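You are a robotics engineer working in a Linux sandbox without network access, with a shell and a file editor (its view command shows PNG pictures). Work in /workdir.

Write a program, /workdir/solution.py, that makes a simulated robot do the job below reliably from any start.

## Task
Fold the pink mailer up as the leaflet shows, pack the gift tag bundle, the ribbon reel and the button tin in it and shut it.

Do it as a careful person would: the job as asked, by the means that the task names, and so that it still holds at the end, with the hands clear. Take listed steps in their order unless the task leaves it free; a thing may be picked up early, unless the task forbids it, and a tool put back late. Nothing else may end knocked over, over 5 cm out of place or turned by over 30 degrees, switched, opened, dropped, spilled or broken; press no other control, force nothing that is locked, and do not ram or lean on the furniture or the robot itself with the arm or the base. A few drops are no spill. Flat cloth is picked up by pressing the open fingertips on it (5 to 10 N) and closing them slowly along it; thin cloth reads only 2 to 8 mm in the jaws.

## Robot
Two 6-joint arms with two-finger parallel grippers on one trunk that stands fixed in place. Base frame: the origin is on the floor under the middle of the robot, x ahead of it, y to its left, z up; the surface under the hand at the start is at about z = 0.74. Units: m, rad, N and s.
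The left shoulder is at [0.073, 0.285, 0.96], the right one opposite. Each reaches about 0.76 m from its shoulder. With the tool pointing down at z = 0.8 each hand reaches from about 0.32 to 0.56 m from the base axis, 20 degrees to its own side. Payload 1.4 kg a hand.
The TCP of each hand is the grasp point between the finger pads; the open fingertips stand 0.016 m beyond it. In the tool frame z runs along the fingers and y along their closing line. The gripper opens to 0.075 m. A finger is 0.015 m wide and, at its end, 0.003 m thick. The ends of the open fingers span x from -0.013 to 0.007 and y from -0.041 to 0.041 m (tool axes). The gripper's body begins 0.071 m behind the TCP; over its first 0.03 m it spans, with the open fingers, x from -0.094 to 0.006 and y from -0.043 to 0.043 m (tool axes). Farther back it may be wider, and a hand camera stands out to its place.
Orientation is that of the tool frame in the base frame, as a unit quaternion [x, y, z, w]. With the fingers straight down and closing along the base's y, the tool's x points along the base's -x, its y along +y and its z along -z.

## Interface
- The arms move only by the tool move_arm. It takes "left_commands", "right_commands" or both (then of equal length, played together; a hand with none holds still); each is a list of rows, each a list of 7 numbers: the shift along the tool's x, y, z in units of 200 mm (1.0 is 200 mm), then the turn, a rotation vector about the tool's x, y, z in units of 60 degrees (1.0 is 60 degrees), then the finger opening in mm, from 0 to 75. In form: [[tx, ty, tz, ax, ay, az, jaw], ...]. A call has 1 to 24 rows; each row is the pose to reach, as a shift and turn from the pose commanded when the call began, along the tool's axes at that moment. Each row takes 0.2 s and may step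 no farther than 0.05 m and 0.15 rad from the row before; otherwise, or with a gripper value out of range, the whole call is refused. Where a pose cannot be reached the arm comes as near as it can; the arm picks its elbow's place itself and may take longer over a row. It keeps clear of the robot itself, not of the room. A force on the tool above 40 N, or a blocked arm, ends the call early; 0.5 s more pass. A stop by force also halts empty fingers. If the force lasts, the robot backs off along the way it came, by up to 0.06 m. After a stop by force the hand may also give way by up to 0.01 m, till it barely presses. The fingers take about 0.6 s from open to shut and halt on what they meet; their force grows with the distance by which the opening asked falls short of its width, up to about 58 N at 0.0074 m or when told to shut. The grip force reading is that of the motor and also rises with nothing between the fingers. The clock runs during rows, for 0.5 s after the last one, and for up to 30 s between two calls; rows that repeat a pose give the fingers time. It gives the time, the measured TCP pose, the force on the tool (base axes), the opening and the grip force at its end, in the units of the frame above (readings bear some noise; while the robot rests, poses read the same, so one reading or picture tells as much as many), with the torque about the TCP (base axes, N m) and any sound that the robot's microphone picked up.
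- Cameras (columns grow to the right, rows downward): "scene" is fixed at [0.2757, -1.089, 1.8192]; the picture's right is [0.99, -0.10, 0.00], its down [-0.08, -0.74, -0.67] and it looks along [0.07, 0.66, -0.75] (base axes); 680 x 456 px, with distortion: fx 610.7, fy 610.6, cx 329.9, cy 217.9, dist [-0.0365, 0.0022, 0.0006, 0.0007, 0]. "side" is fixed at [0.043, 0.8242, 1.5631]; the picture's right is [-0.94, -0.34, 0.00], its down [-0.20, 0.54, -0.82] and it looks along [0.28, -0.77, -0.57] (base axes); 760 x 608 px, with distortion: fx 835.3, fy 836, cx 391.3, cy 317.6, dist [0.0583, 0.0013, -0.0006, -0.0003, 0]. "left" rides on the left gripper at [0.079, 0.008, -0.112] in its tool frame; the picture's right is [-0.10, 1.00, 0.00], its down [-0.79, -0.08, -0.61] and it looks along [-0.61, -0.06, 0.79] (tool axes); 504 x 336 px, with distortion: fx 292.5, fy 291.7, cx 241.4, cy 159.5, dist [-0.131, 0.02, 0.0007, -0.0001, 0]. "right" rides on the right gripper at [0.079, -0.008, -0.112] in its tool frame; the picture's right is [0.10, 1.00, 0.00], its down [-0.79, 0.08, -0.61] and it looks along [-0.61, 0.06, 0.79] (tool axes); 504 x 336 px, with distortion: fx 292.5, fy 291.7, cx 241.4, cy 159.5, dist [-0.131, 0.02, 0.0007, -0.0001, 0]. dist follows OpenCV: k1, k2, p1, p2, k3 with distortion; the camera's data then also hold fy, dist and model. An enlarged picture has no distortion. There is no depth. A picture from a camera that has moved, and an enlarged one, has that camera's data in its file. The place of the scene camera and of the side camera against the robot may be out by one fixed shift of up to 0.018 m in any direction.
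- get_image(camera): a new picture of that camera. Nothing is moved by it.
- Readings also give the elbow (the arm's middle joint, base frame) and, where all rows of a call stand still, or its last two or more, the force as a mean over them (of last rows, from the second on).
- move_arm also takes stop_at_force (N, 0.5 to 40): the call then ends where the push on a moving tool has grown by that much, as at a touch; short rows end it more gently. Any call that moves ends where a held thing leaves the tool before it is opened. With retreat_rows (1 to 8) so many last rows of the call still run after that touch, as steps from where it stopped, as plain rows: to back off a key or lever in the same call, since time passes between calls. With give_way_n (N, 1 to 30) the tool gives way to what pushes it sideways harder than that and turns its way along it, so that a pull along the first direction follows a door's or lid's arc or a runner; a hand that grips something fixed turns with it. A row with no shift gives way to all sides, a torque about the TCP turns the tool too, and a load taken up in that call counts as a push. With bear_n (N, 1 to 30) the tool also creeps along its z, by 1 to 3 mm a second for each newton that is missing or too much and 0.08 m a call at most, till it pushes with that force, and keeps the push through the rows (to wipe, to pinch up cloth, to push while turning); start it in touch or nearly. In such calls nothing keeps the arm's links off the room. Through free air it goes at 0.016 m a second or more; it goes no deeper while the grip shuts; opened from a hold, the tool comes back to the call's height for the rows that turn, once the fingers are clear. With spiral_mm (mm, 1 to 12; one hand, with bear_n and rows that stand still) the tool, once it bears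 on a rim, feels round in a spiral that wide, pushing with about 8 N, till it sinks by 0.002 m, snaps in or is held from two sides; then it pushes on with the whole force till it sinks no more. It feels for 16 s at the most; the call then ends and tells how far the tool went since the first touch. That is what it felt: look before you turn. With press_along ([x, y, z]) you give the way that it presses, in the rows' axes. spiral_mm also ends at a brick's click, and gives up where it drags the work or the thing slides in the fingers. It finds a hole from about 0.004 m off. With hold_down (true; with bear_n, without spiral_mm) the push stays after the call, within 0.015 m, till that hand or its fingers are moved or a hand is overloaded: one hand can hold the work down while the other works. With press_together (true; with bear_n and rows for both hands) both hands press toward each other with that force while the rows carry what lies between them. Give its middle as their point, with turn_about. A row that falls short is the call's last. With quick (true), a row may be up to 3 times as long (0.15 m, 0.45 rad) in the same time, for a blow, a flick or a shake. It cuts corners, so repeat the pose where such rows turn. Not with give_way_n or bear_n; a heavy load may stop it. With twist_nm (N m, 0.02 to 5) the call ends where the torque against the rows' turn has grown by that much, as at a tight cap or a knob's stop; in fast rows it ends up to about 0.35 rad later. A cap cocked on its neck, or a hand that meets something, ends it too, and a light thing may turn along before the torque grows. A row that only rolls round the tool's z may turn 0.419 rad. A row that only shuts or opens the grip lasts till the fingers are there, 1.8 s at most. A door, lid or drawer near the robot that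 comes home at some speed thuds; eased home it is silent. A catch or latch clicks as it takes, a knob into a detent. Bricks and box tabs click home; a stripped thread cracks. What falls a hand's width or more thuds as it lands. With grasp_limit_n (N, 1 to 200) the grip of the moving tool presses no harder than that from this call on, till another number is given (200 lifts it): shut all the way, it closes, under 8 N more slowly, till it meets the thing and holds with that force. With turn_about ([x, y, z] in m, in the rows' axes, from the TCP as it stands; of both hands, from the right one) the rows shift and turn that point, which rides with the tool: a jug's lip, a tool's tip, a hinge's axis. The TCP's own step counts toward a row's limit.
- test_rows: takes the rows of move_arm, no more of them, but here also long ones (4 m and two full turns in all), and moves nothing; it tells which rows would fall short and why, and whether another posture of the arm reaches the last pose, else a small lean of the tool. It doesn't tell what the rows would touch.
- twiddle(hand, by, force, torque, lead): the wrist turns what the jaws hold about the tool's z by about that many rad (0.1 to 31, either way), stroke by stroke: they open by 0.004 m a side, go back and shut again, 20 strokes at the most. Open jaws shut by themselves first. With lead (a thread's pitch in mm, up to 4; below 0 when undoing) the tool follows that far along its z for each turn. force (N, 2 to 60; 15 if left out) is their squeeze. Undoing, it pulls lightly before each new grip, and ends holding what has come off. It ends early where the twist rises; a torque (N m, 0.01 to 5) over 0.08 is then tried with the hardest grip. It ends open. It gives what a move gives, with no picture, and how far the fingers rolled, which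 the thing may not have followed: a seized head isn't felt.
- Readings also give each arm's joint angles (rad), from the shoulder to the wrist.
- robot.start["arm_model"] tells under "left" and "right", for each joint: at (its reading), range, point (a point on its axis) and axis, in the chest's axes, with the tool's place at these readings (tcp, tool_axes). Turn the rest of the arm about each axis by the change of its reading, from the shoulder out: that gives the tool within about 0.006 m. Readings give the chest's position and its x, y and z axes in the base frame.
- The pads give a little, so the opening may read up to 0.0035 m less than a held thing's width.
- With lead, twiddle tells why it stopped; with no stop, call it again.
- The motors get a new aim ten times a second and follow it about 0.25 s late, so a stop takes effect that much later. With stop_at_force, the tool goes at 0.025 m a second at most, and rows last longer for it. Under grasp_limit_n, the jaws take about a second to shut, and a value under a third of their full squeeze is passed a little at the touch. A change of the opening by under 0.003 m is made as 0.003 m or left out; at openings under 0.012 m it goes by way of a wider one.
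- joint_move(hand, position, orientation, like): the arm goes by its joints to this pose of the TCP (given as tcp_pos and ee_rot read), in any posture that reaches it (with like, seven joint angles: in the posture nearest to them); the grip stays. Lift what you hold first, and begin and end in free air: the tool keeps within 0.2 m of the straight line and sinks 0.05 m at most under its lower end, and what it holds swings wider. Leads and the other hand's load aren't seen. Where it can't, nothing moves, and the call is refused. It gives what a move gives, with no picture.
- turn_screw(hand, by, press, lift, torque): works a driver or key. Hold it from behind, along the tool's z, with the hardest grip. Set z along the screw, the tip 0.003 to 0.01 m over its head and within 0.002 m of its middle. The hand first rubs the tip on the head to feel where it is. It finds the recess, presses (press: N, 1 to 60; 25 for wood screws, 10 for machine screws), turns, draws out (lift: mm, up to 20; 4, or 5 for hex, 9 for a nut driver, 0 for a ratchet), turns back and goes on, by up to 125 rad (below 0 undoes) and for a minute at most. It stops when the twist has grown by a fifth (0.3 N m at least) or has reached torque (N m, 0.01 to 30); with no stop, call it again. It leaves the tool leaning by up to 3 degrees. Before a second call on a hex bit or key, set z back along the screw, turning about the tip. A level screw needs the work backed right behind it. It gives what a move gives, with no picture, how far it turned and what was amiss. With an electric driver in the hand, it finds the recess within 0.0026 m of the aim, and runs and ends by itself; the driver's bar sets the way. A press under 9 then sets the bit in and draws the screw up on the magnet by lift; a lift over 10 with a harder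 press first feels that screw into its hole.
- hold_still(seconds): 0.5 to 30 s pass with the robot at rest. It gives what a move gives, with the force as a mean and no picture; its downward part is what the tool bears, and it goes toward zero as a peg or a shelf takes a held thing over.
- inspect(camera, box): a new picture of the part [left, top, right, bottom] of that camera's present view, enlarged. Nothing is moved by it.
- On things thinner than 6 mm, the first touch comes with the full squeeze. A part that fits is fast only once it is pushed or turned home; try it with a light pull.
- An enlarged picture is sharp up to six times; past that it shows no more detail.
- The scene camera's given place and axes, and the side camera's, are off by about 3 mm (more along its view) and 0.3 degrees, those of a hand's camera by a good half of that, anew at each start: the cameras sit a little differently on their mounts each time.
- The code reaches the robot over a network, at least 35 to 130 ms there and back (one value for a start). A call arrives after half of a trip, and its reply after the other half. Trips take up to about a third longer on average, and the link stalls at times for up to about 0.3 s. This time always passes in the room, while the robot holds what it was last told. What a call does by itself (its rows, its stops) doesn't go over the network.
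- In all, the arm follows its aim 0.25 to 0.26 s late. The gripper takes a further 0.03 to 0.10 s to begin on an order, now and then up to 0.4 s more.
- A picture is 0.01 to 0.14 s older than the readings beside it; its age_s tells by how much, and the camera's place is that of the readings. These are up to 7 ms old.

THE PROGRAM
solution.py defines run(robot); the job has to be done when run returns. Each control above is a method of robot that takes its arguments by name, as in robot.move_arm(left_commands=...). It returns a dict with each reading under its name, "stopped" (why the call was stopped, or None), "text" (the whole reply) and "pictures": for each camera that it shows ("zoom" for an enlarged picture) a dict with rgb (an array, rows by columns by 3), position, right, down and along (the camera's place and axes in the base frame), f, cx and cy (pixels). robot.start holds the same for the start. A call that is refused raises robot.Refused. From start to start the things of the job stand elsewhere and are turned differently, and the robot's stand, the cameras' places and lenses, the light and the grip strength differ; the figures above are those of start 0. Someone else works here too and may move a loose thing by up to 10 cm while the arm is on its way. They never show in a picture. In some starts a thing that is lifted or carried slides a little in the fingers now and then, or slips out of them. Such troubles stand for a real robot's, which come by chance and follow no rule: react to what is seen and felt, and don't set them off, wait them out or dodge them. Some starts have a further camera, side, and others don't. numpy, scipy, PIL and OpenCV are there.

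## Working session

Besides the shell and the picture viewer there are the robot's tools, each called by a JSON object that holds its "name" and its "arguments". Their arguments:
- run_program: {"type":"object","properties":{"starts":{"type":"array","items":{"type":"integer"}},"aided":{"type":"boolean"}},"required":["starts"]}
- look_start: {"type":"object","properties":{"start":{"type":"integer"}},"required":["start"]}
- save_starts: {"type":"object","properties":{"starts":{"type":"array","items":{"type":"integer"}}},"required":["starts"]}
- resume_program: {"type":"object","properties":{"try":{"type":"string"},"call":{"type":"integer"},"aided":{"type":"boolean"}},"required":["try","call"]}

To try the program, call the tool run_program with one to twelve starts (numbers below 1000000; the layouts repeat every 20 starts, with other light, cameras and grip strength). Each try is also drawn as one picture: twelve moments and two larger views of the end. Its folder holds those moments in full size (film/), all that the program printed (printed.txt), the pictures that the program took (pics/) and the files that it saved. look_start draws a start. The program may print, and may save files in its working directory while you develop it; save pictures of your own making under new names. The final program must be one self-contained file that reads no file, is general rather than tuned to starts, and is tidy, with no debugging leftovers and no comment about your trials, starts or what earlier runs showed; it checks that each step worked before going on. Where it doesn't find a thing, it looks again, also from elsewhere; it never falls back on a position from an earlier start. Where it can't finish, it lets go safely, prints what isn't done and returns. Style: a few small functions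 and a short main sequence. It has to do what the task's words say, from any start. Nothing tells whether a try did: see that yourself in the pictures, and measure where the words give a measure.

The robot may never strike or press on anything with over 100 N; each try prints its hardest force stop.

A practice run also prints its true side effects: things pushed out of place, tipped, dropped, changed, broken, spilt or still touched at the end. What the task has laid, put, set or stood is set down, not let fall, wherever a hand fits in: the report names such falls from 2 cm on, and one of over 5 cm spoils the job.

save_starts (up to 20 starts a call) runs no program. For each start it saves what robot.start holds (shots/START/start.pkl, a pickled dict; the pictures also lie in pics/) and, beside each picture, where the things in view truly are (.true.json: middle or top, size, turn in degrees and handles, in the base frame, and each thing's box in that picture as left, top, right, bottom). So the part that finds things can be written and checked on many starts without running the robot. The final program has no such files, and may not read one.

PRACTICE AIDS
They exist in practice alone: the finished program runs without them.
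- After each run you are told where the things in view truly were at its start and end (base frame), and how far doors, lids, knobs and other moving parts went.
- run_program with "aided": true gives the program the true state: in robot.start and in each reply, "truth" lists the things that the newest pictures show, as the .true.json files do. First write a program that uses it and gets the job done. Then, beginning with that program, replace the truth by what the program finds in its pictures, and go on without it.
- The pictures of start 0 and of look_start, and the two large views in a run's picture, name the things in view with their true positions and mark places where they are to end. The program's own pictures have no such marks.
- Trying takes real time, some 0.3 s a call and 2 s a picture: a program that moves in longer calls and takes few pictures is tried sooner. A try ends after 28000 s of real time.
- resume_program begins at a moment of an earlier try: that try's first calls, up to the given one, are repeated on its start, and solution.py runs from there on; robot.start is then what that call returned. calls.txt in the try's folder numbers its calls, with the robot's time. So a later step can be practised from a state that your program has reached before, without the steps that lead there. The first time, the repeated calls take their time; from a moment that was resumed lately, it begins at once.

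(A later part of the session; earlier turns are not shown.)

```bash
cd /workdir/dev; cat main.py cal.py
```

```text
class Job(Lid):
    """Making room, packing, and the order of the steps."""

    def step_aside(self, jaw=70):
        self.rig.move({a: pose([0.29, 0.3 * a.sign, 0.95], DOWN) for a in self.rig.arms}, jaw={a: jaw for a in self.rig.arms}, free=True, wait=1)

    def find(self):
        """Finds the things that are still to be packed; they are looked for from several places."""
        self.step_aside()
        missing = list(self.loose)
        for least, y in ((0.8, 0.45), (0.8, 0.18), (0.78, 0.3), (0.75, 0.55), (0.72, 0.3), (0.69, 0.3)):
            cams = self.eyes.around()
            self.loose.update({name: find_thing(cams, name, (self.foot / 2 + 0.08, 0, TABLE), (self.foot / 2 - 0.08, 0.7), least) for name in missing})
            missing = [name for name in missing if self.loose[name] is None]
            if not missing:
                return
            self.rig.move({a: easy(a, np.array([0.33, y * a.sign, 0.97])) for a in self.rig.arms}, free=True)
        raise Failed('the %s is not in sight' % missing[0])

    def sight(self, arm, name, T, G, jaw):
        """Brings the hand to short of the pose G; gives the place of the thing at T as that hand sees it, or None if it has gone."""
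        short = lifted(G @ pose([0, 0, -0.04]), 0.025)
        self.rig.move({arm: [lifted(short, 0.06), short]}, jaw={arm: jaw}, free=True)
        seen = find_thing([self.eyes.hand(arm)], name, T[:3, 3], (0.03, 0.03))
        return seen if seen is not None and gap(seen, T)[0] < 0.03 else None

    def shove(self, arm, name, T, target):
        """Slides a thing over the table under the shut fingertips."""
        def over(p, z):
            return easy(arm, np.r_[p[:2], TABLE + TALL + z], -85 * arm.sign)
        rig = self.rig
        T = self.sight(arm, name, T, over(T[:3, 3], 0.01), 60)
        if T is not None:
            way = unit(np.r_[target - T[:2, 3], 0])
            p = T[:3, 3] - 0.004 * way
            rig.move({arm: over(p, 0.02)}, jaw={arm: 0}, wait=2)
            rig.settle([arm], 0.003, 2)
            rig.move({arm: over(p, 0)}, step=0.008)
            rig.move({arm: over(p, 0)}, push={arm: -6 * Z})
            rig.move({arm: [over(s, 0) for s in np.linspace(p[:2], target, 6)[1:]]}, push={arm: 2 * way - 6 * Z}, step=0.02)
            rig.move({arm: [lifted(arm.tip(), z) for z in (0, 0.015, 0.1)]}, step=0.02)

    def put_aside(self, name, y=0.33):
        """Slides a thing to a free spot within easy reach, so far to its own side."""
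        T = self.loose[name]
        arm = self.left if T[1, 3] > 0 else self.right
        others = [P[:2, 3] for n, P in self.loose.items() if n != name]

        def room(spot):
            way = np.linspace(T[:2, 3], spot, 8)[2:]
            return min([0.085] + [np.linalg.norm(way - p, axis=1).min() for p in others]) - 0.05 * np.linalg.norm(spot - T[:2, 3])
        near, far = (0.37, 0.48) if name == TAGS else (0.3, 0.52)
        self.shove(arm, name, T, max((np.array([x, y * arm.sign]) for x in np.linspace(max(self.foot - 0.355, near), far, 9)), key=room))

    def make_room(self):
        """Slides the things that lie where the folding goes on to the sides."""
        def clear():
            self.find()
            inside[:] = [name for name, T in self.loose.items()
                         if abs(T[1, 3]) < np.interp(T[0, 3] - self.station, (-0.16, -0.12, 0.16, 0.2), (0.26, 0.3, 0.3, 0.25))]
            return not inside
        inside = []
        self.until(clear, lambda: self.put_aside(max(inside, key=lambda name: abs(self.loose[name][1, 3]))), 'there is no room to fold', tries=7)

    def lay_out(self):
        """Finds the blank, learns how arms and cameras truly stand, and lays the blank before the robot."""
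        self.step_aside()
        self.B = self.eyes.survey(find_mailer(self.eyes.around(), {}), [((-40, 110, 130), -20, 10, 0), ((0, 110, 80), -70, 20, 0), ((-30, 110, 90), 0, 0, 40)])
        self.step_aside(0)
        self.eyes.align(self.B)
        self.foot = find_leaflet(self.eyes.around())
        self.station = np.interp(self.foot, (0.55, 0.62, 0.72, 0.8), (0.4, 0.42, 0.42, 0.46))
        self.loose = dict.fromkeys(THINGS)
        self.make_room()
        self.lay(-3)
        self.B = self.eyes.survey(self.B, [((-30, 110, 80), 0, 0, 40), ((-40, 120, 70), 35, 0, 0), ((40, 110, 50), 0, 35, 0),
                                           ((-60, 100, 70), -90, 5, 15), ((-20, 150, 100), 0, 10, 0), ((0, 100, 40), -40, 40, 0)])
        self.stand_by(*self.rig.arms)
        self.eyes.align(self.B)

    def grasp(self, arm, name, T, lean):
        """The best tool pose to take a thing by, or None if there is none."""
        options = []
        for yaw in np.array([0, 180]) + heading(T) if name == TAGS else np.arange(-45, 136, 15) * -arm.sign:
            G = pose(T[:3, 3], rot(Z, yaw)) @ pose([0, 0, 0.004], rot(-Y, lean) @ DOWN)
            q, (off, askew) = arm.solve(lifted(G, 0.05), arm.rest)
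            ease = np.r_[q - arm.range[:, 0], arm.range[:, 1] - q, q[2] - 0.45, 0.5].min()
            fingers = app(G, [[0, y, 0] for y in (-0.04, 0.04)])
            room = min([np.linalg.norm(fingers - P[:3, 3], axis=1).min() for n, P in self.loose.items() if n != name] + [0.05])
            body = app(G, [[0.09, 0, -0.14], [-0.098, 0, -0.073], [-0.044, 0, -0.19], [0, 0.05, -0.03], [0, -0.05, -0.03]])
            clear = (np.abs(app(inv(self.B), body)[:, :2]) > [0.09, 0.15]).any(1).all() and body[:, 0].min() > 0.19
            if off < 0.001 and askew < 0.03 and ease > 0.17 and room > 0.036 and clear:
                options.append((ease + 20 * room - 0.001 * abs(heading(G @ pose(R=DOWN))), G))
        return max(options, key=lambda o: o[0])[1] if options else None

    def pick(self, arm, name, lean):
        """Takes a thing off the table, or slides it to where that can be done. True if the hand holds it."""
        rig, T, width = self.rig, self.loose[name], THINGS[name][0]
        G = self.grasp(arm, name, T, lean)
        if G is None:
            return self.put_aside(name, 0.26 if abs(T[1, 3]) > 0.3 else 0.33)
        T = self.sight(arm, name, T, G, min(width + 24, 72))
        G = None if T is None else self.grasp(arm, name, T, lean)
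        if G is not None:
            rig.move({arm: lifted(G, 0.03)})
            rig.settle([arm], 0.002, 2)
            rig.move({arm: G}, step=0.008)
            rig.jaws(arm, width + 8)
            rig.jaws(arm, 0, 4, grasp_limit_n=18)
            if abs(arm.width - width + 1.5) < 4:
                return True
            rig.jaws(arm, 72, grasp_limit_n=200)
        rig.move({arm: [lifted(arm.goal, z) for z in (0.02, 0.08)]})

    def put_in(self, arm, name, v, yaw, lean):
        """Carries a thing round the open lid and sets it down in the tray, v mm to the left of its middle."""
        def place(u, v, z):
            return self.at(arm, (u, v, z), yaw, lean * (yaw == 0), lean * (yaw != 0))
        rig, width, v = self.rig, THINGS[name][0], v * arm.sign
        way = [place(-30, 215, 80), place(-22, 120, 82), place(-10, 1.13 * v, 80)]
        held = rig.move({arm: [lifted(arm.goal, 0.015), lifted(arm.goal, 0.04), *way]}, step=0.025, carry=True)
        if held and arm.width > width - 8:
            rig.settle([arm], 0.002, 2)
            rig.move({arm: [place(-7, 1.13 * v, 45), place(-4, 1.13 * v, 15), place(-3, v, 6)]}, step=0.006, carry=True)
        rig.jaws(arm, width + 6, grasp_limit_n=200)
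        if app(inv(self.B), arm.goal[:3, 3])[2] < 0.06:
            rig.move({arm: [lifted(arm.goal, 0.018), place(-7, v, 45), place(-12, v, 80), *way[1::-1]]}, step=0.015)

    def in_tray(self):
        """Looks into the tray from above. True if more lies in it than before."""
        arm, before = self.left if heading(self.B) > 0 else self.right, self.filled
        over = [self.at(arm, (-26, v, 115), 90, 12, 6) for v in (190, 60)]
        self.rig.move({arm: over}, jaw={arm: 75}, free=True)
        self.filled = covered(self.eyes.hand(arm), self.B)
        self.rig.move({arm: over[0]}, free=True)
        return self.filled > before + 700

    def stow(self, name, v):
        """Packs a thing. The mailer is turned so that the wrist stays clear of the open lid."""
        yaw, lean = (0, 33) if name == TAGS else (90, 23)
        self.find()
        arm = self.left if self.loose[name][1, 3] > 0 else self.right
        sign = -arm.sign if name == TAGS else arm.sign
        if heading(self.B) * sign < 28:
            self.hold(self.left if sign > 0 else self.right, turn=40 * sign)
            self.let_go()
            self.look()
        if self.pick(arm, name, lean):
            self.put_in(arm, name, v, yaw, lean)
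            self.stand_by(*self.rig.arms, off=240)
            self.look()
            if self.in_tray():
                del self.loose[name]

    def pack(self):
        self.hold(self.right, turn=-40)
        self.let_go()
        self.look()
        self.filled = 0
        for name, v in zip(THINGS, (0, 46, -45)):
            self.until(lambda: name not in self.loose, lambda: self.stow(name, v), 'the %s does not get into the mailer' % name, tries=7)
        self.stand_by(*self.rig.arms)

    def steps(self):
        return [('lay the blank out', self.lay_out), ('fold the front and back walls', self.fold_walls), ('fold the ears', self.fold_ears),
                ('fold the side walls', self.fold_sides), ('pack the things', self.pack), ('fold the wings', self.fold_wings), ('shut the lid', self.shut)]

    def withdraw(self):
        """Opens both hands and lifts them clear."""
        for arm in self.rig.arms:
            try:
                self.back_off(arm)
            except (Failed, self.rig.robot.Refused):
                pass


def run(robot):
    job = Job(robot)
    steps = job.steps()
    try:
        while steps:
            steps[0][1]()
            del steps[0]
    except (Failed, robot.Refused) as trouble:
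        job.withdraw()
        print('Stopped: %s. Not done: %s.' % (trouble, ', '.join(name for name, _ in steps)))


def easy(arm, p, yaw=0, lean=0):
    """The fingertip at p, leaning away from the shoulder by lean degrees, or more where the reach asks for it."""
    out = np.r_[(p - arm.points[0])[:2], 0]
    lean = np.clip((np.linalg.norm(out) + 0.5 * (p[2] - TABLE) - 0.44) / 0.0042, lean, 55)
    return pose(p, rot(np.cross(out, Z), lean) @ rot(Z, yaw) @ DOWN)


class Eyes:
    """The cameras, and what their pictures of the flat blank tell about the arms' true joint angles."""

    FAR = (0.025, 0.016, 0.01, 0.006, 0.004, 0.002, 0.002)

    def __init__(self, rig):
        self.rig = rig
        self.fixed = {k: prepared(c, np.eye(4), None) for k, c in rig.robot.start['pictures'].items() if k not in SIDES}
        self.shift = {k: np.eye(4) for k in self.fixed}
        self.doubt = (0.012, 0.006)
        self.views, self.places = [], []

    def hand(self, arm, doubt=(0.002, 0.008)):
        cam = self.rig.robot.get_image(camera=arm.side)['pictures'][arm.side]
        return prepared(cam, arm.true(arm.q) @ arm.mount @ inv(arm.read), doubt)

    def zooms(self, B, angles):
        """Enlarged pictures of the mailer from the fixed cameras."""
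        P = np.concatenate([app(B @ T, RIMS[name][0]) for name, T in frames(angles).items()])
        cams = {}
        for name, cam in self.fixed.items():
            u = project(carried(cam, self.shift[name]), P)
            box = np.array([u.min(0) - 20, u.max(0) + 20]).clip(0, cam['red'].shape[::-1])
            if np.ptp(box, axis=0).min() > 50:
                cam = self.rig.robot.inspect(camera=name, box=[int(x) for x in box.ravel()])['pictures']['zoom']
                cams[name] = prepared(cam, self.shift[name], self.doubt)
        return cams

    def around(self):
        whole = [prepared(self.rig.robot.get_image(camera=k)['pictures'][k], T, self.doubt) for k, T in self.shift.items()]
        return whole + [self.hand(a) for a in self.rig.arms]

    def close(self, B, angles):
        return [*self.zooms(B, angles).values()] + [self.hand(a) for a in self.rig.arms]

    def measure(self, B, angles, before, loose):
        """The mailer's place and folds. The search starts from what is expected, then from folds partway
        back to those before, then from wherever the mailer has got to."""
        def attempt(B, s):
            guess = {h: a + s * (before[h] - a) * (loose.get(h, 0) > 5) for h, a in angles.items()}
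            if all(gap(B, P)[0] > 0.003 or max(abs(guess[h] - g[h]) for h in g) > 5 for P, g in tried):
                tried.append((B, guess))
                place, now, _, _, share = fit_mailer(cams, B, guess, loose, reaches=self.FAR[1:])
                counts = np.array([tally(share, h) for h in ('base', *loose) if loose.get(h, 9) > 5])
                fits.append((np.dot(counts[0], [1.4, -0.4]), min((counts[:, 0] + 5) / (counts[:, 1] + 5)), place, now))
        cams, tried, fits = self.close(B, angles), [], []
        for moved in (False, True):
            for s in (0, 0.25, 0.5, 0.75, 1, -0.25):
                attempt(B, s)
                _, share, place, now = max(fits, key=lambda f: f[0])
                if share > 0.7:
                    break
            if share > 0.45 or moved:
                return place, now
            B = find_mailer(self.around(), now, B)
            cams, tried, fits = self.close(B, now), [], []
            attempt(place, 0)

    def against_blank(self, cam, B, keep_turn=False):
        """The correction of a camera that makes its picture show the flat blank at B, and how sure it is; or None."""
        found = find_mailer([cam], {}, B)
        for guess in (B, pose(found[:3, 3], B[:3, :3]) if keep_turn else found):
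            _, _, (shift,), info, share = fit_mailer([cam], guess, {}, {}, (1e-6, 1e-6), self.FAR)
            good, every = tally(share)
            if good > 50 and good > 0.55 * every:
                turn = np.kron(np.eye(2), guess[:3, :3])
                return B @ inv(guess) @ shift, turn.T @ np.linalg.inv(info)[3:, 3:] @ turn
        return None

    def sight(self, arm):
        """Notes where the hand's camera truly is against the flat blank."""
        cam, B = self.hand(arm, (0.015, 0.06)), self.places[-1]
        seen = self.against_blank(cam, B)
        if seen:
            shift, doubt = inv(B) @ seen[0], seen[1] + np.diag(np.repeat([0.0007, 0.003], 3) ** 2)
            self.views.append((arm, arm.q, len(self.places) - 1, shift @ arm.true(arm.q) @ arm.mount,
                               app(shift, cam['position']), np.linalg.inv(np.linalg.cholesky(doubt))))

    def calibrate(self):
        """Finds the joints' offsets, the cameras' seats and the blank's places that best explain all sights; gives each sight's misfit."""
        arms, start = self.rig.arms, list(self.places)
        sigma = np.r_[np.tile(np.r_[0.01, 0.012, 0.012, 0.05, 0.04, 0.03, 0.012, 0.012, 0.008, [0.0016] * 3, [0.003] * 3], 2),
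                      np.tile([0.03, 0.03, 0.1], len(start))]

        def misfit(x):
            x = x * sigma
            for arm, part in zip(arms, x[:30].reshape(2, 15)):
                arm.offset, arm.seat, arm.mount = part[:6], part[6:9], nudge(part[9:], np.array([0.079, 0, -0.112]))
            self.places = [nudge(np.r_[d[:2], 0, 0, 0, d[2]], B[:3, 3]) @ B for d, B in zip(x[30:].reshape(-1, 3), start)]
            out = [x / sigma]
            for arm, q, k, T, pivot, weight in self.views:
                D = inv(self.places[k]) @ arm.true(q) @ arm.mount @ inv(T)
                out.append(weight @ np.r_[app(D, pivot) - pivot, logm(D)])
            return np.concatenate(out)
        rest = misfit(least_squares(misfit, np.zeros(len(sigma)), loss='soft_l1', f_scale=2).x)
        for arm in arms:
            arm.goal = arm.tip()
        return np.sqrt((rest[len(sigma):].reshape(-1, 6) ** 2).mean(1))

    def survey(self, B, views):
        """Looks at the flat blank from several sides with both hands, sets all cameras right by it and gives its place."""
        self.places.append(B)
        for p, yaw, lean, inward in views:
            centre = np.r_[max(B[0, 3], 0.36), B[1:3, 3]]
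            poses = {a: easy(a, centre + np.multiply(p, [1, a.sign, 1]) / 1000, yaw * a.sign, lean) for a in self.rig.arms}
            self.rig.move({a: about(T[:3, 3], rot(X, -inward * a.sign)) @ T for a, T in poses.items()}, free=True)
            old = len(self.views)
            for a in self.rig.arms:
                self.sight(a)
            if self.calibrate()[old:].max(initial=0) > 5:
                self.places.append(self.places[-1])
                self.views[old:] = [(*v[:2], len(self.places) - 1, *v[3:]) for v in self.views[old:]]
                if self.calibrate()[old:].max() > 5:
                    del self.views[old:], self.places[-1]
                    self.calibrate()
            B = self.places[-1]
        return B

    def align(self, B):
        """Sets the fixed cameras right by the flat blank at B."""
        self.doubt = (0.012, 0.006)
        for name, cam in self.zooms(B, {}).items():
            seen = self.against_blank(cam, B, keep_turn=True)
            if seen:
                self.shift[name] = seen[0] @ self.shift[name]
        self.doubt = (0.001, 0.001)
```

```bash
cd /workdir/dev; cat vis.py items.py
```

```text
TABLE = 0.74
HIDDEN = -0.125


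def within(outline, p):
    """Which of the points p lie inside a polygon."""
    a = np.array(outline) / 1000
    b = np.roll(a, -1, 0)
    y = p[:, 1:2]
    x = a[:, 0] + (y - a[:, 1]) * (b[:, 0] - a[:, 0]) / (b[:, 1] - a[:, 1] + 1e-12)
    return (((a[:, 1] > y) != (b[:, 1] > y)) & (p[:, :1] < x)).sum(1) % 2 == 1


def rim(outline, step=0.004):
    """Points along a polygon and their outward normals."""
    corners = np.array(outline) / 1000
    P, N = [], []
    for a, b in zip(corners, np.roll(corners, -1, 0)):
        n = int(np.linalg.norm(b - a) / step)
        P += [a + (b - a) * (i + 0.5) / n for i in range(n)]
        N += [unit([(b - a)[1], (a - b)[0]])] * n if n else []
    P, N = np.array(P), np.array(N)
    N[within(outline, P + 1e-4 * N)] *= -1
    return np.c_[P, 0 * P[:, 0]], np.c_[N, 0 * N[:, 0]]


def make_rims():
    """Per panel: rim points, their normals, and which of them lie on a crease."""
    rims = {}
    for name, panel in PANELS.items():
        P, N = rim(panel[3])
        crease = np.any([within(other[3], P + 0.0005 * N) for other in PANELS.values()], 0)
        rims[name] = P, N, crease
    return rims


RIMS = make_rims()


def hangs_on(name, hinge):
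    return name is not None and (name == hinge or hangs_on(PANELS[name][0], hinge))


def first_hit(eye, P, F):
    """How far along the rays from eye to P (1 at P) the nearest panel lies."""
    best = np.full(len(P), np.inf)
    for name, T in F.items():
        e, p = app(inv(T), eye), app(inv(T), P)
        t = (e[2] - CARD / 2) / (e[2] - p[:, 2] + 1e-12)
        hit = (t > 0) & within(PANELS[name][3], e + t[:, None] * (p - e))
        best[hit] = np.minimum(best[hit], t[hit])
    return best


def edges_seen(eye, B, angles):
    """The card's edges that show from eye: panel, place, normal, and whether more card lies behind them."""
    F = {name: B @ T for name, T in frames(angles).items()}
    parts = []
    for name, T in F.items():
        P, N, crease = RIMS[name]
        e = app(inv(T), eye)
        P = P + Z * CARD * (e[2] > 0)
        square = np.abs(e[2] - P[:, 2]) > 0.12 * np.linalg.norm(e - P, axis=1)
        parts.append((np.full(len(P), name, object), app(T, P), N @ T[:3, :3].T, np.cross(Z, N) @ T[:3, :3].T, crease, square))
    names, P, N, along, crease, square = (np.concatenate(x) for x in zip(*parts))
    far = np.linalg.norm(P - eye, axis=1)
    across = np.cross(along, P - eye)
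    shown = (first_hit(eye, P - 0.002 * N, F) - 1) * far > -0.004
    N = across * (np.sign((across * N).sum(1)) / np.linalg.norm(across, axis=1))[:, None]
    beyond = first_hit(eye, P + 0.004 * N, F)
    backed = np.isfinite(beyond)
    keep = square & shown & ~(backed & (crease | ((beyond - 1) * far < 0.008)))
    return names[keep], P[keep], N[keep], backed[keep]


def redness(rgb):
    f = cv2.GaussianBlur(rgb.astype(np.float32), (0, 0), 0.7)
    return f[..., 0] - f[..., 1]


def pink(rgb):
    """Where a picture shows the mailer's colour."""
    r, g, b = np.moveaxis(cv2.GaussianBlur(rgb.astype(np.float32), (0, 0), 1.0), -1, 0)
    return (r - g > 0.12 * r + 4) & (r - g < 0.5 * r) & (b - g > -0.3 * (r - g)) & (b < r)


def carried(cam, T):
    """The camera after the rigid motion T."""
    return {**cam, 'position': app(T, cam['position']), **{k: T[:3, :3] @ cam[k] for k in ('right', 'down', 'along')}}


def ahead(cam, P):
    V = P - cam['position']
    return V @ cam['along'] > 0.6 * np.linalg.norm(V, axis=-1)


def sample(image, u):
    u = u.astype(np.float32)
    return cv2.remap(image, u[..., 0], u[..., 1], cv2.INTER_LINEAR, borderValue=np.nan)


def match_edges(cam, B, angles, reach):
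    """Looks across each expected edge for the real one. Per edge point: its panel, its place,
    the direction across it, the shift found (m), whether one was found, and the size of a pixel there."""
    names, P, N, backed = edges_seen(cam['position'], B, angles)
    H, W = cam['red'].shape
    keep = ahead(cam, P) & (np.abs(project(cam, P) - [W / 2, H / 2]) < [W / 2 - 3, H / 2 - 3]).all(1)
    keep &= sample(cam['hint'], project(cam, P - 0.003 * N)[None])[0] != HIDDEN
    if keep.sum() < 5:
        return None
    names, P, N, backed = names[keep], P[keep], N[keep], backed[keep]
    pixel = np.maximum((P - cam['position']) @ cam['along'] / cam['f'], 0.0004)
    s = np.arange(-reach - 0.004, reach + 0.004, 0.0003)
    profile = sample(cam['red'], project(cam, P[:, None] + N[:, None] * s[:, None]))
    k = int(np.clip(np.median(pixel) * 1.5 / 0.0003, 2, 8))
    inner, outer, s = profile[:, :-2 * k], profile[:, 2 * k:], s[k:-k]
    step = np.nan_to_num(np.where(backed[:, None], np.abs(inner - outer), inner - outer) / (np.maximum(inner, outer).clip(0) + 12))
    best = np.argmax(step * (1 - 0.5 * (s / (reach + 0.001)) ** 2).clip(0) * (np.nan_to_num(inner) > 0.3 * cam['level']), 1)
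    near = (np.abs(np.arange(len(s)) - best[:, None]) <= k) * np.nan_to_num(np.abs(inner - outer)) ** 3
    found = step[np.arange(len(P)), best] > np.where(backed, 0.12, 0.25)
    return names, P, N, near @ s / (near.sum(1) + 1e-9), found, pixel


def fit_mailer(cams, B, angles, loose, slack=(0.01, 0.1), reaches=(0.012, 0.008, 0.005, 0.003, 0.002)):
    """Fits the mailer's place and its loose hinges {name: doubt in degrees} to the pictures. Each camera may be off by
    its 'doubt'. Gives the place, the angles, the cameras' corrections and information, and the share of each panel's edge found."""
    hinges = list(loose)
    m = 3 + len(hinges)
    sigma = np.r_[slack[0], slack[0], slack[1], np.radians([loose[h] for h in hinges]),
                  np.concatenate([np.repeat(c['doubt'], 3) for c in cams])]
    x = np.zeros(len(sigma))

    def state():
        return (nudge(np.r_[x[:2], 0, 0, 0, x[2]], B[:3, 3]) @ B,
                {**angles, **{h: angles.get(h, 0) + np.degrees(d) for h, d in zip(hinges, x[3:])}},
                [nudge(x[m + 6 * i:m + 6 * i + 6], c['position']) for i, c in enumerate(cams)])
    for reach in reaches:
        place, now, shifts = state()
        F, rows = frames(now), []
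        for i, (cam, shift) in enumerate(zip(cams, shifts)):
            seen = match_edges(carried(cam, shift), place, now, reach)
            if seen is None:
                continue
            names, P, N, d, found, pixel = seen
            J = np.zeros((len(P), len(x)))
            J[:, :2], J[:, 2] = N[:, :2], np.cross(P - place[:3, 3], N)[:, 2]
            for j, h in enumerate(hinges):
                T, (_, at, out, _) = place @ F[h], PANELS[h]
                moved = np.isin(names, [n for n in PANELS if hangs_on(n, h)])
                J[:, 3 + j] = moved * (np.cross(P - app(T, np.r_[at, 1.5] / 1000), N) @ T[:3, :3] @ np.cross([*out, 0], Z))
            J[:, m + 6 * i:m + 6 * i + 6] = -np.c_[N, np.cross(P - app(shift, cam['position']), N)]
            rows.append((names, J, d + J @ x, found, pixel))
        if not rows:
            return B, angles, shifts, np.diag(sigma ** -2), {}
        names, J, d, found, pixel = (np.concatenate(r) for r in zip(*rows))
        scale = np.maximum(reach / 4, 0.0003 + 0.5 * pixel)
        for _ in range(6):
            w = found / (1 + ((d - J @ x) / scale) ** 2) ** 2 / (2 * scale) ** 2
            info = J.T @ (J * w[:, None]) + np.diag(sigma ** -2)
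            x = np.linalg.solve(info, J.T @ (w * d))
    good = found & (np.abs(d - J @ x) < 2 * scale)
    return (*state(), info, {n: (good[names == n].sum(), (names == n).sum()) for n in set(names)})


def table_map(cam, image, xs, ys, z):
    """The picture laid out on a level plane: rows run along x, columns along y; NaN where it isn't seen."""
    P = np.stack([*np.meshgrid(xs, ys, indexing='ij'), np.full((len(xs), len(ys)), z)], -1)
    return sample(image.astype(np.float32), np.where(ahead(cam, P)[..., None], project(cam, P), -9))


def find_mailer(cams, angles, near=None):
    """The mailer's rough place, by its colour and outline."""
    cell, n = 0.004, 80
    centre, span, turns = ((0.42, 0, TABLE), (0.3, 0.4), np.arange(-180, 180, 4)) if near is None else (
        near[:3, 3], (0.13, 0.13), heading(near) + np.arange(-40, 41, 2))
    xs, ys = (c + np.arange(-s - n * cell, s + n * cell, cell) for c, s in zip(centre, span))
    maps = [np.nan_to_num(table_map(cam, cam['hint'], xs, ys, TABLE)) for cam in cams]
    corners = [app(T, np.c_[PANELS[name][3], [1.5] * len(PANELS[name][3])] / 1000) for name, T in frames(angles).items()]
    best = (-np.inf,)
    for turn in turns:
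        score = 0
        for cam, hints in zip(cams, maps):
            eye, shape = cam['position'] - centre, np.zeros((2 * n + 1, 2 * n + 1), np.float32)
            for P in corners:
                P = P @ rot(Z, turn).T
                shadow = eye + (P - eye) * eye[2] / (eye[2] - P[:, 2:]).clip(0.02)
                cv2.fillPoly(shape, [np.int32((shadow[:, 1::-1] / cell + n) * 16)], 1, shift=4)
            score = score + cv2.matchTemplate(hints, 1.6 * shape - 0.6 * cv2.dilate(shape, np.ones((9, 9))), cv2.TM_CCORR)
        _, value, _, (j, i) = cv2.minMaxLoc(score)
        best = max(best, (value, xs[i + n], ys[j + n], turn))
    return pose([best[1], best[2], TABLE], rot(Z, best[3]))


def prepared(cam, shift, doubt):
    """A picture with its camera at its corrected place, and what the searches need of it."""
    cam = carried({**cam, **{k: np.array(cam[k], float) for k in ('position', 'right', 'down', 'along')}}, shift)
    red, mask = redness(cam['rgb']), pink(cam['rgb'])
    hint = np.where(mask, 1, np.where(cv2.blur(cam['rgb'], (3, 3)).max(2) < 55, HIDDEN, -0.6)).astype(np.float32)
    return {**cam, 'red': red, 'hint': hint, 'level': np.median(red[mask]) if mask.any() else 40, 'doubt': doubt}


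def tally(share, hinge='base'):
    """How many edge points were found on the panels that hang on a hinge, and how many were looked for."""
    return np.sum([(0, 1)] + [counts for name, counts in share.items() if hangs_on(name, hinge)], 0)


def disc(r):
    return [r * np.array([np.cos(a), np.sin(a)]) for a in np.arange(32) * np.pi / 16]


# Per thing: its width in the jaws, the colour of its sides, and the shapes (mm) and colours on its top.
TALL = 0.016
GREY = (140, 142, 145)
TAGS = 'gift tag bundle'
THINGS = {
    TAGS: (37, (60, 75, 55), [(mirrored([(-33, 11), (-24, 18.5), (33, 18.5)]), (135, 172, 135)),
                              (mirrored([(-8, 18.5), (21, 18.5)]), (205, 168, 115))]),
    'ribbon reel': (50, (85, 45, 50), [(disc(25), (228, 222, 210)), (disc(21), (228, 207, 207))]),
    'button tin': (48, (40, 70, 110), [(disc(24), (75, 118, 175)), (disc(17), (205, 200, 185))])}


def contrasts(rgb):
    r, g, b = np.moveaxis(np.log(rgb.astype(np.float32) + 25), -1, 0)
    return np.dstack([(r + g + b) / 3, 2 * (r - g), r + g - 2 * b])


def likeness(name, turn, slant, cell):
    """How a thing looks, laid out on the plane of its top, from a camera that sees its foot shifted by slant; and where to compare."""
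    _, side, shapes = THINGS[name]
    n = int(0.045 / cell)
    image, mask = np.full((6 * n + 3, 6 * n + 3, 3), GREY, np.uint8), np.zeros((6 * n + 3, 6 * n + 3), np.float32)
    for outline, colour, shift in [(shapes[0][0], side, s * slant) for s in np.linspace(0, 1, 6)] + [(*s, 0) for s in shapes]:
        p = np.int32(((np.array(outline) / 1000 @ rot(Z, turn)[:2, :2].T + shift) * 3 / cell + 3 * n + 1)[:, ::-1] * 16)
        cv2.fillPoly(image, [p], colour, shift=4)
        cv2.fillPoly(mask, [p], 1, shift=4)
        cv2.polylines(mask, [p], True, 1, int(0.05 / cell), shift=4)
    image, mask = (cv2.resize(i, None, fx=1 / 3, fy=1 / 3, interpolation=cv2.INTER_AREA) for i in (image, mask))
    return contrasts(cv2.GaussianBlur(image, (0, 0), 0.6)), mask / mask.sum()


def agreement(view, look, weight):
    """The weighted correlation of a look with each part of a view."""
    def sums(image, kernel):
        return cv2.matchTemplate(np.ascontiguousarray(image), kernel, cv2.TM_CCORR)
    look = look - np.tensordot(weight, look, 2)
    spread = sums((view ** 2).sum(2), weight) - sum(sums(view[..., k], weight) ** 2 for k in range(3))
    return sums(view, look * weight[..., None]) / np.sqrt((spread + 0.002) * ((look ** 2).sum(2) * weight).sum())


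def match_thing(cam, name, centre, span, cell, turns):
    xs, ys = (c + np.arange(-s - 0.045, s + 0.045, cell) for c, s in zip(centre, span))
    view = table_map(cam, cam['rgb'], xs, ys, centre[2] + TALL)
    view = np.where(np.isnan(view[..., :1]), np.array(GREY) * 0.7, view)
    view = contrasts(cv2.morphologyEx(view, cv2.MORPH_CLOSE, np.ones((3, 3))) if cell < 0.002 else view)
    ray = centre - cam['position']
    best = (-1,)
    for turn in turns if name == TAGS else [0]:
        look, weight = likeness(name, turn, TALL * ray[:2] / ray[2], cell)
        _, value, _, (j, i) = cv2.minMaxLoc(agreement(view, look, weight))
        best = max(best, (value, xs[i + len(look) // 2], ys[j + len(look) // 2], turn))
    return best


def find_thing(cams, name, centre, span, least=0.56):
    """A thing's place as the best of the pictures shows it, or None."""
    found = []
    for cam in cams:
        _, x, y, turn = match_thing(cam, name, np.array(centre), span, 0.003, range(0, 360, 15))
        found.append(match_thing(cam, name, np.array([x, y, centre[2]]), (0.008, 0.008), 0.001, range(turn - 12, turn + 13, 3)))
    value, x, y, turn = max(found)
    return pose([x, y, centre[2]], rot(Z, turn)) if value > least else None


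def covered(cam, B):
    """How many square mm of the tray's floor are covered by things, which are all less red than the card."""
    P = np.stack(np.meshgrid(np.arange(-44, 47, 2), np.arange(-78, 79, 2), 18), -1)[:, :, 0] / 1000
    r, g, _ = sample(cam['rgb'].astype(np.float32), project(cam, app(B, P))).T
    tint = 1 - g / (r + 1)
    return 4 * (tint < 0.65 * np.nanpercentile(tint, 75)).sum()


def find_leaflet(cams):
    """The x of the leaflet's foot: the nearest long, straight rise from the table's grey to white."""
    xs, ys = np.arange(0.45, 0.95, 0.002), np.arange(-0.45, 0.35, 0.005)
    found = []
    for cam in cams:
        white = table_map(cam, cam['rgb'].min(2), xs, ys, TABLE)
        rise = white[8:] / (white[:-8] + 1)
        long = np.flatnonzero(((rise > 1.15) & (white[:-8] > 70)).mean(1) > 0.25)
        found += [xs[long[0] + 7]] if len(long) else []
    if not found:
        raise Failed('the leaflet is not in sight')
    return np.median([x for x in found if x < min(found) + 0.02])
```

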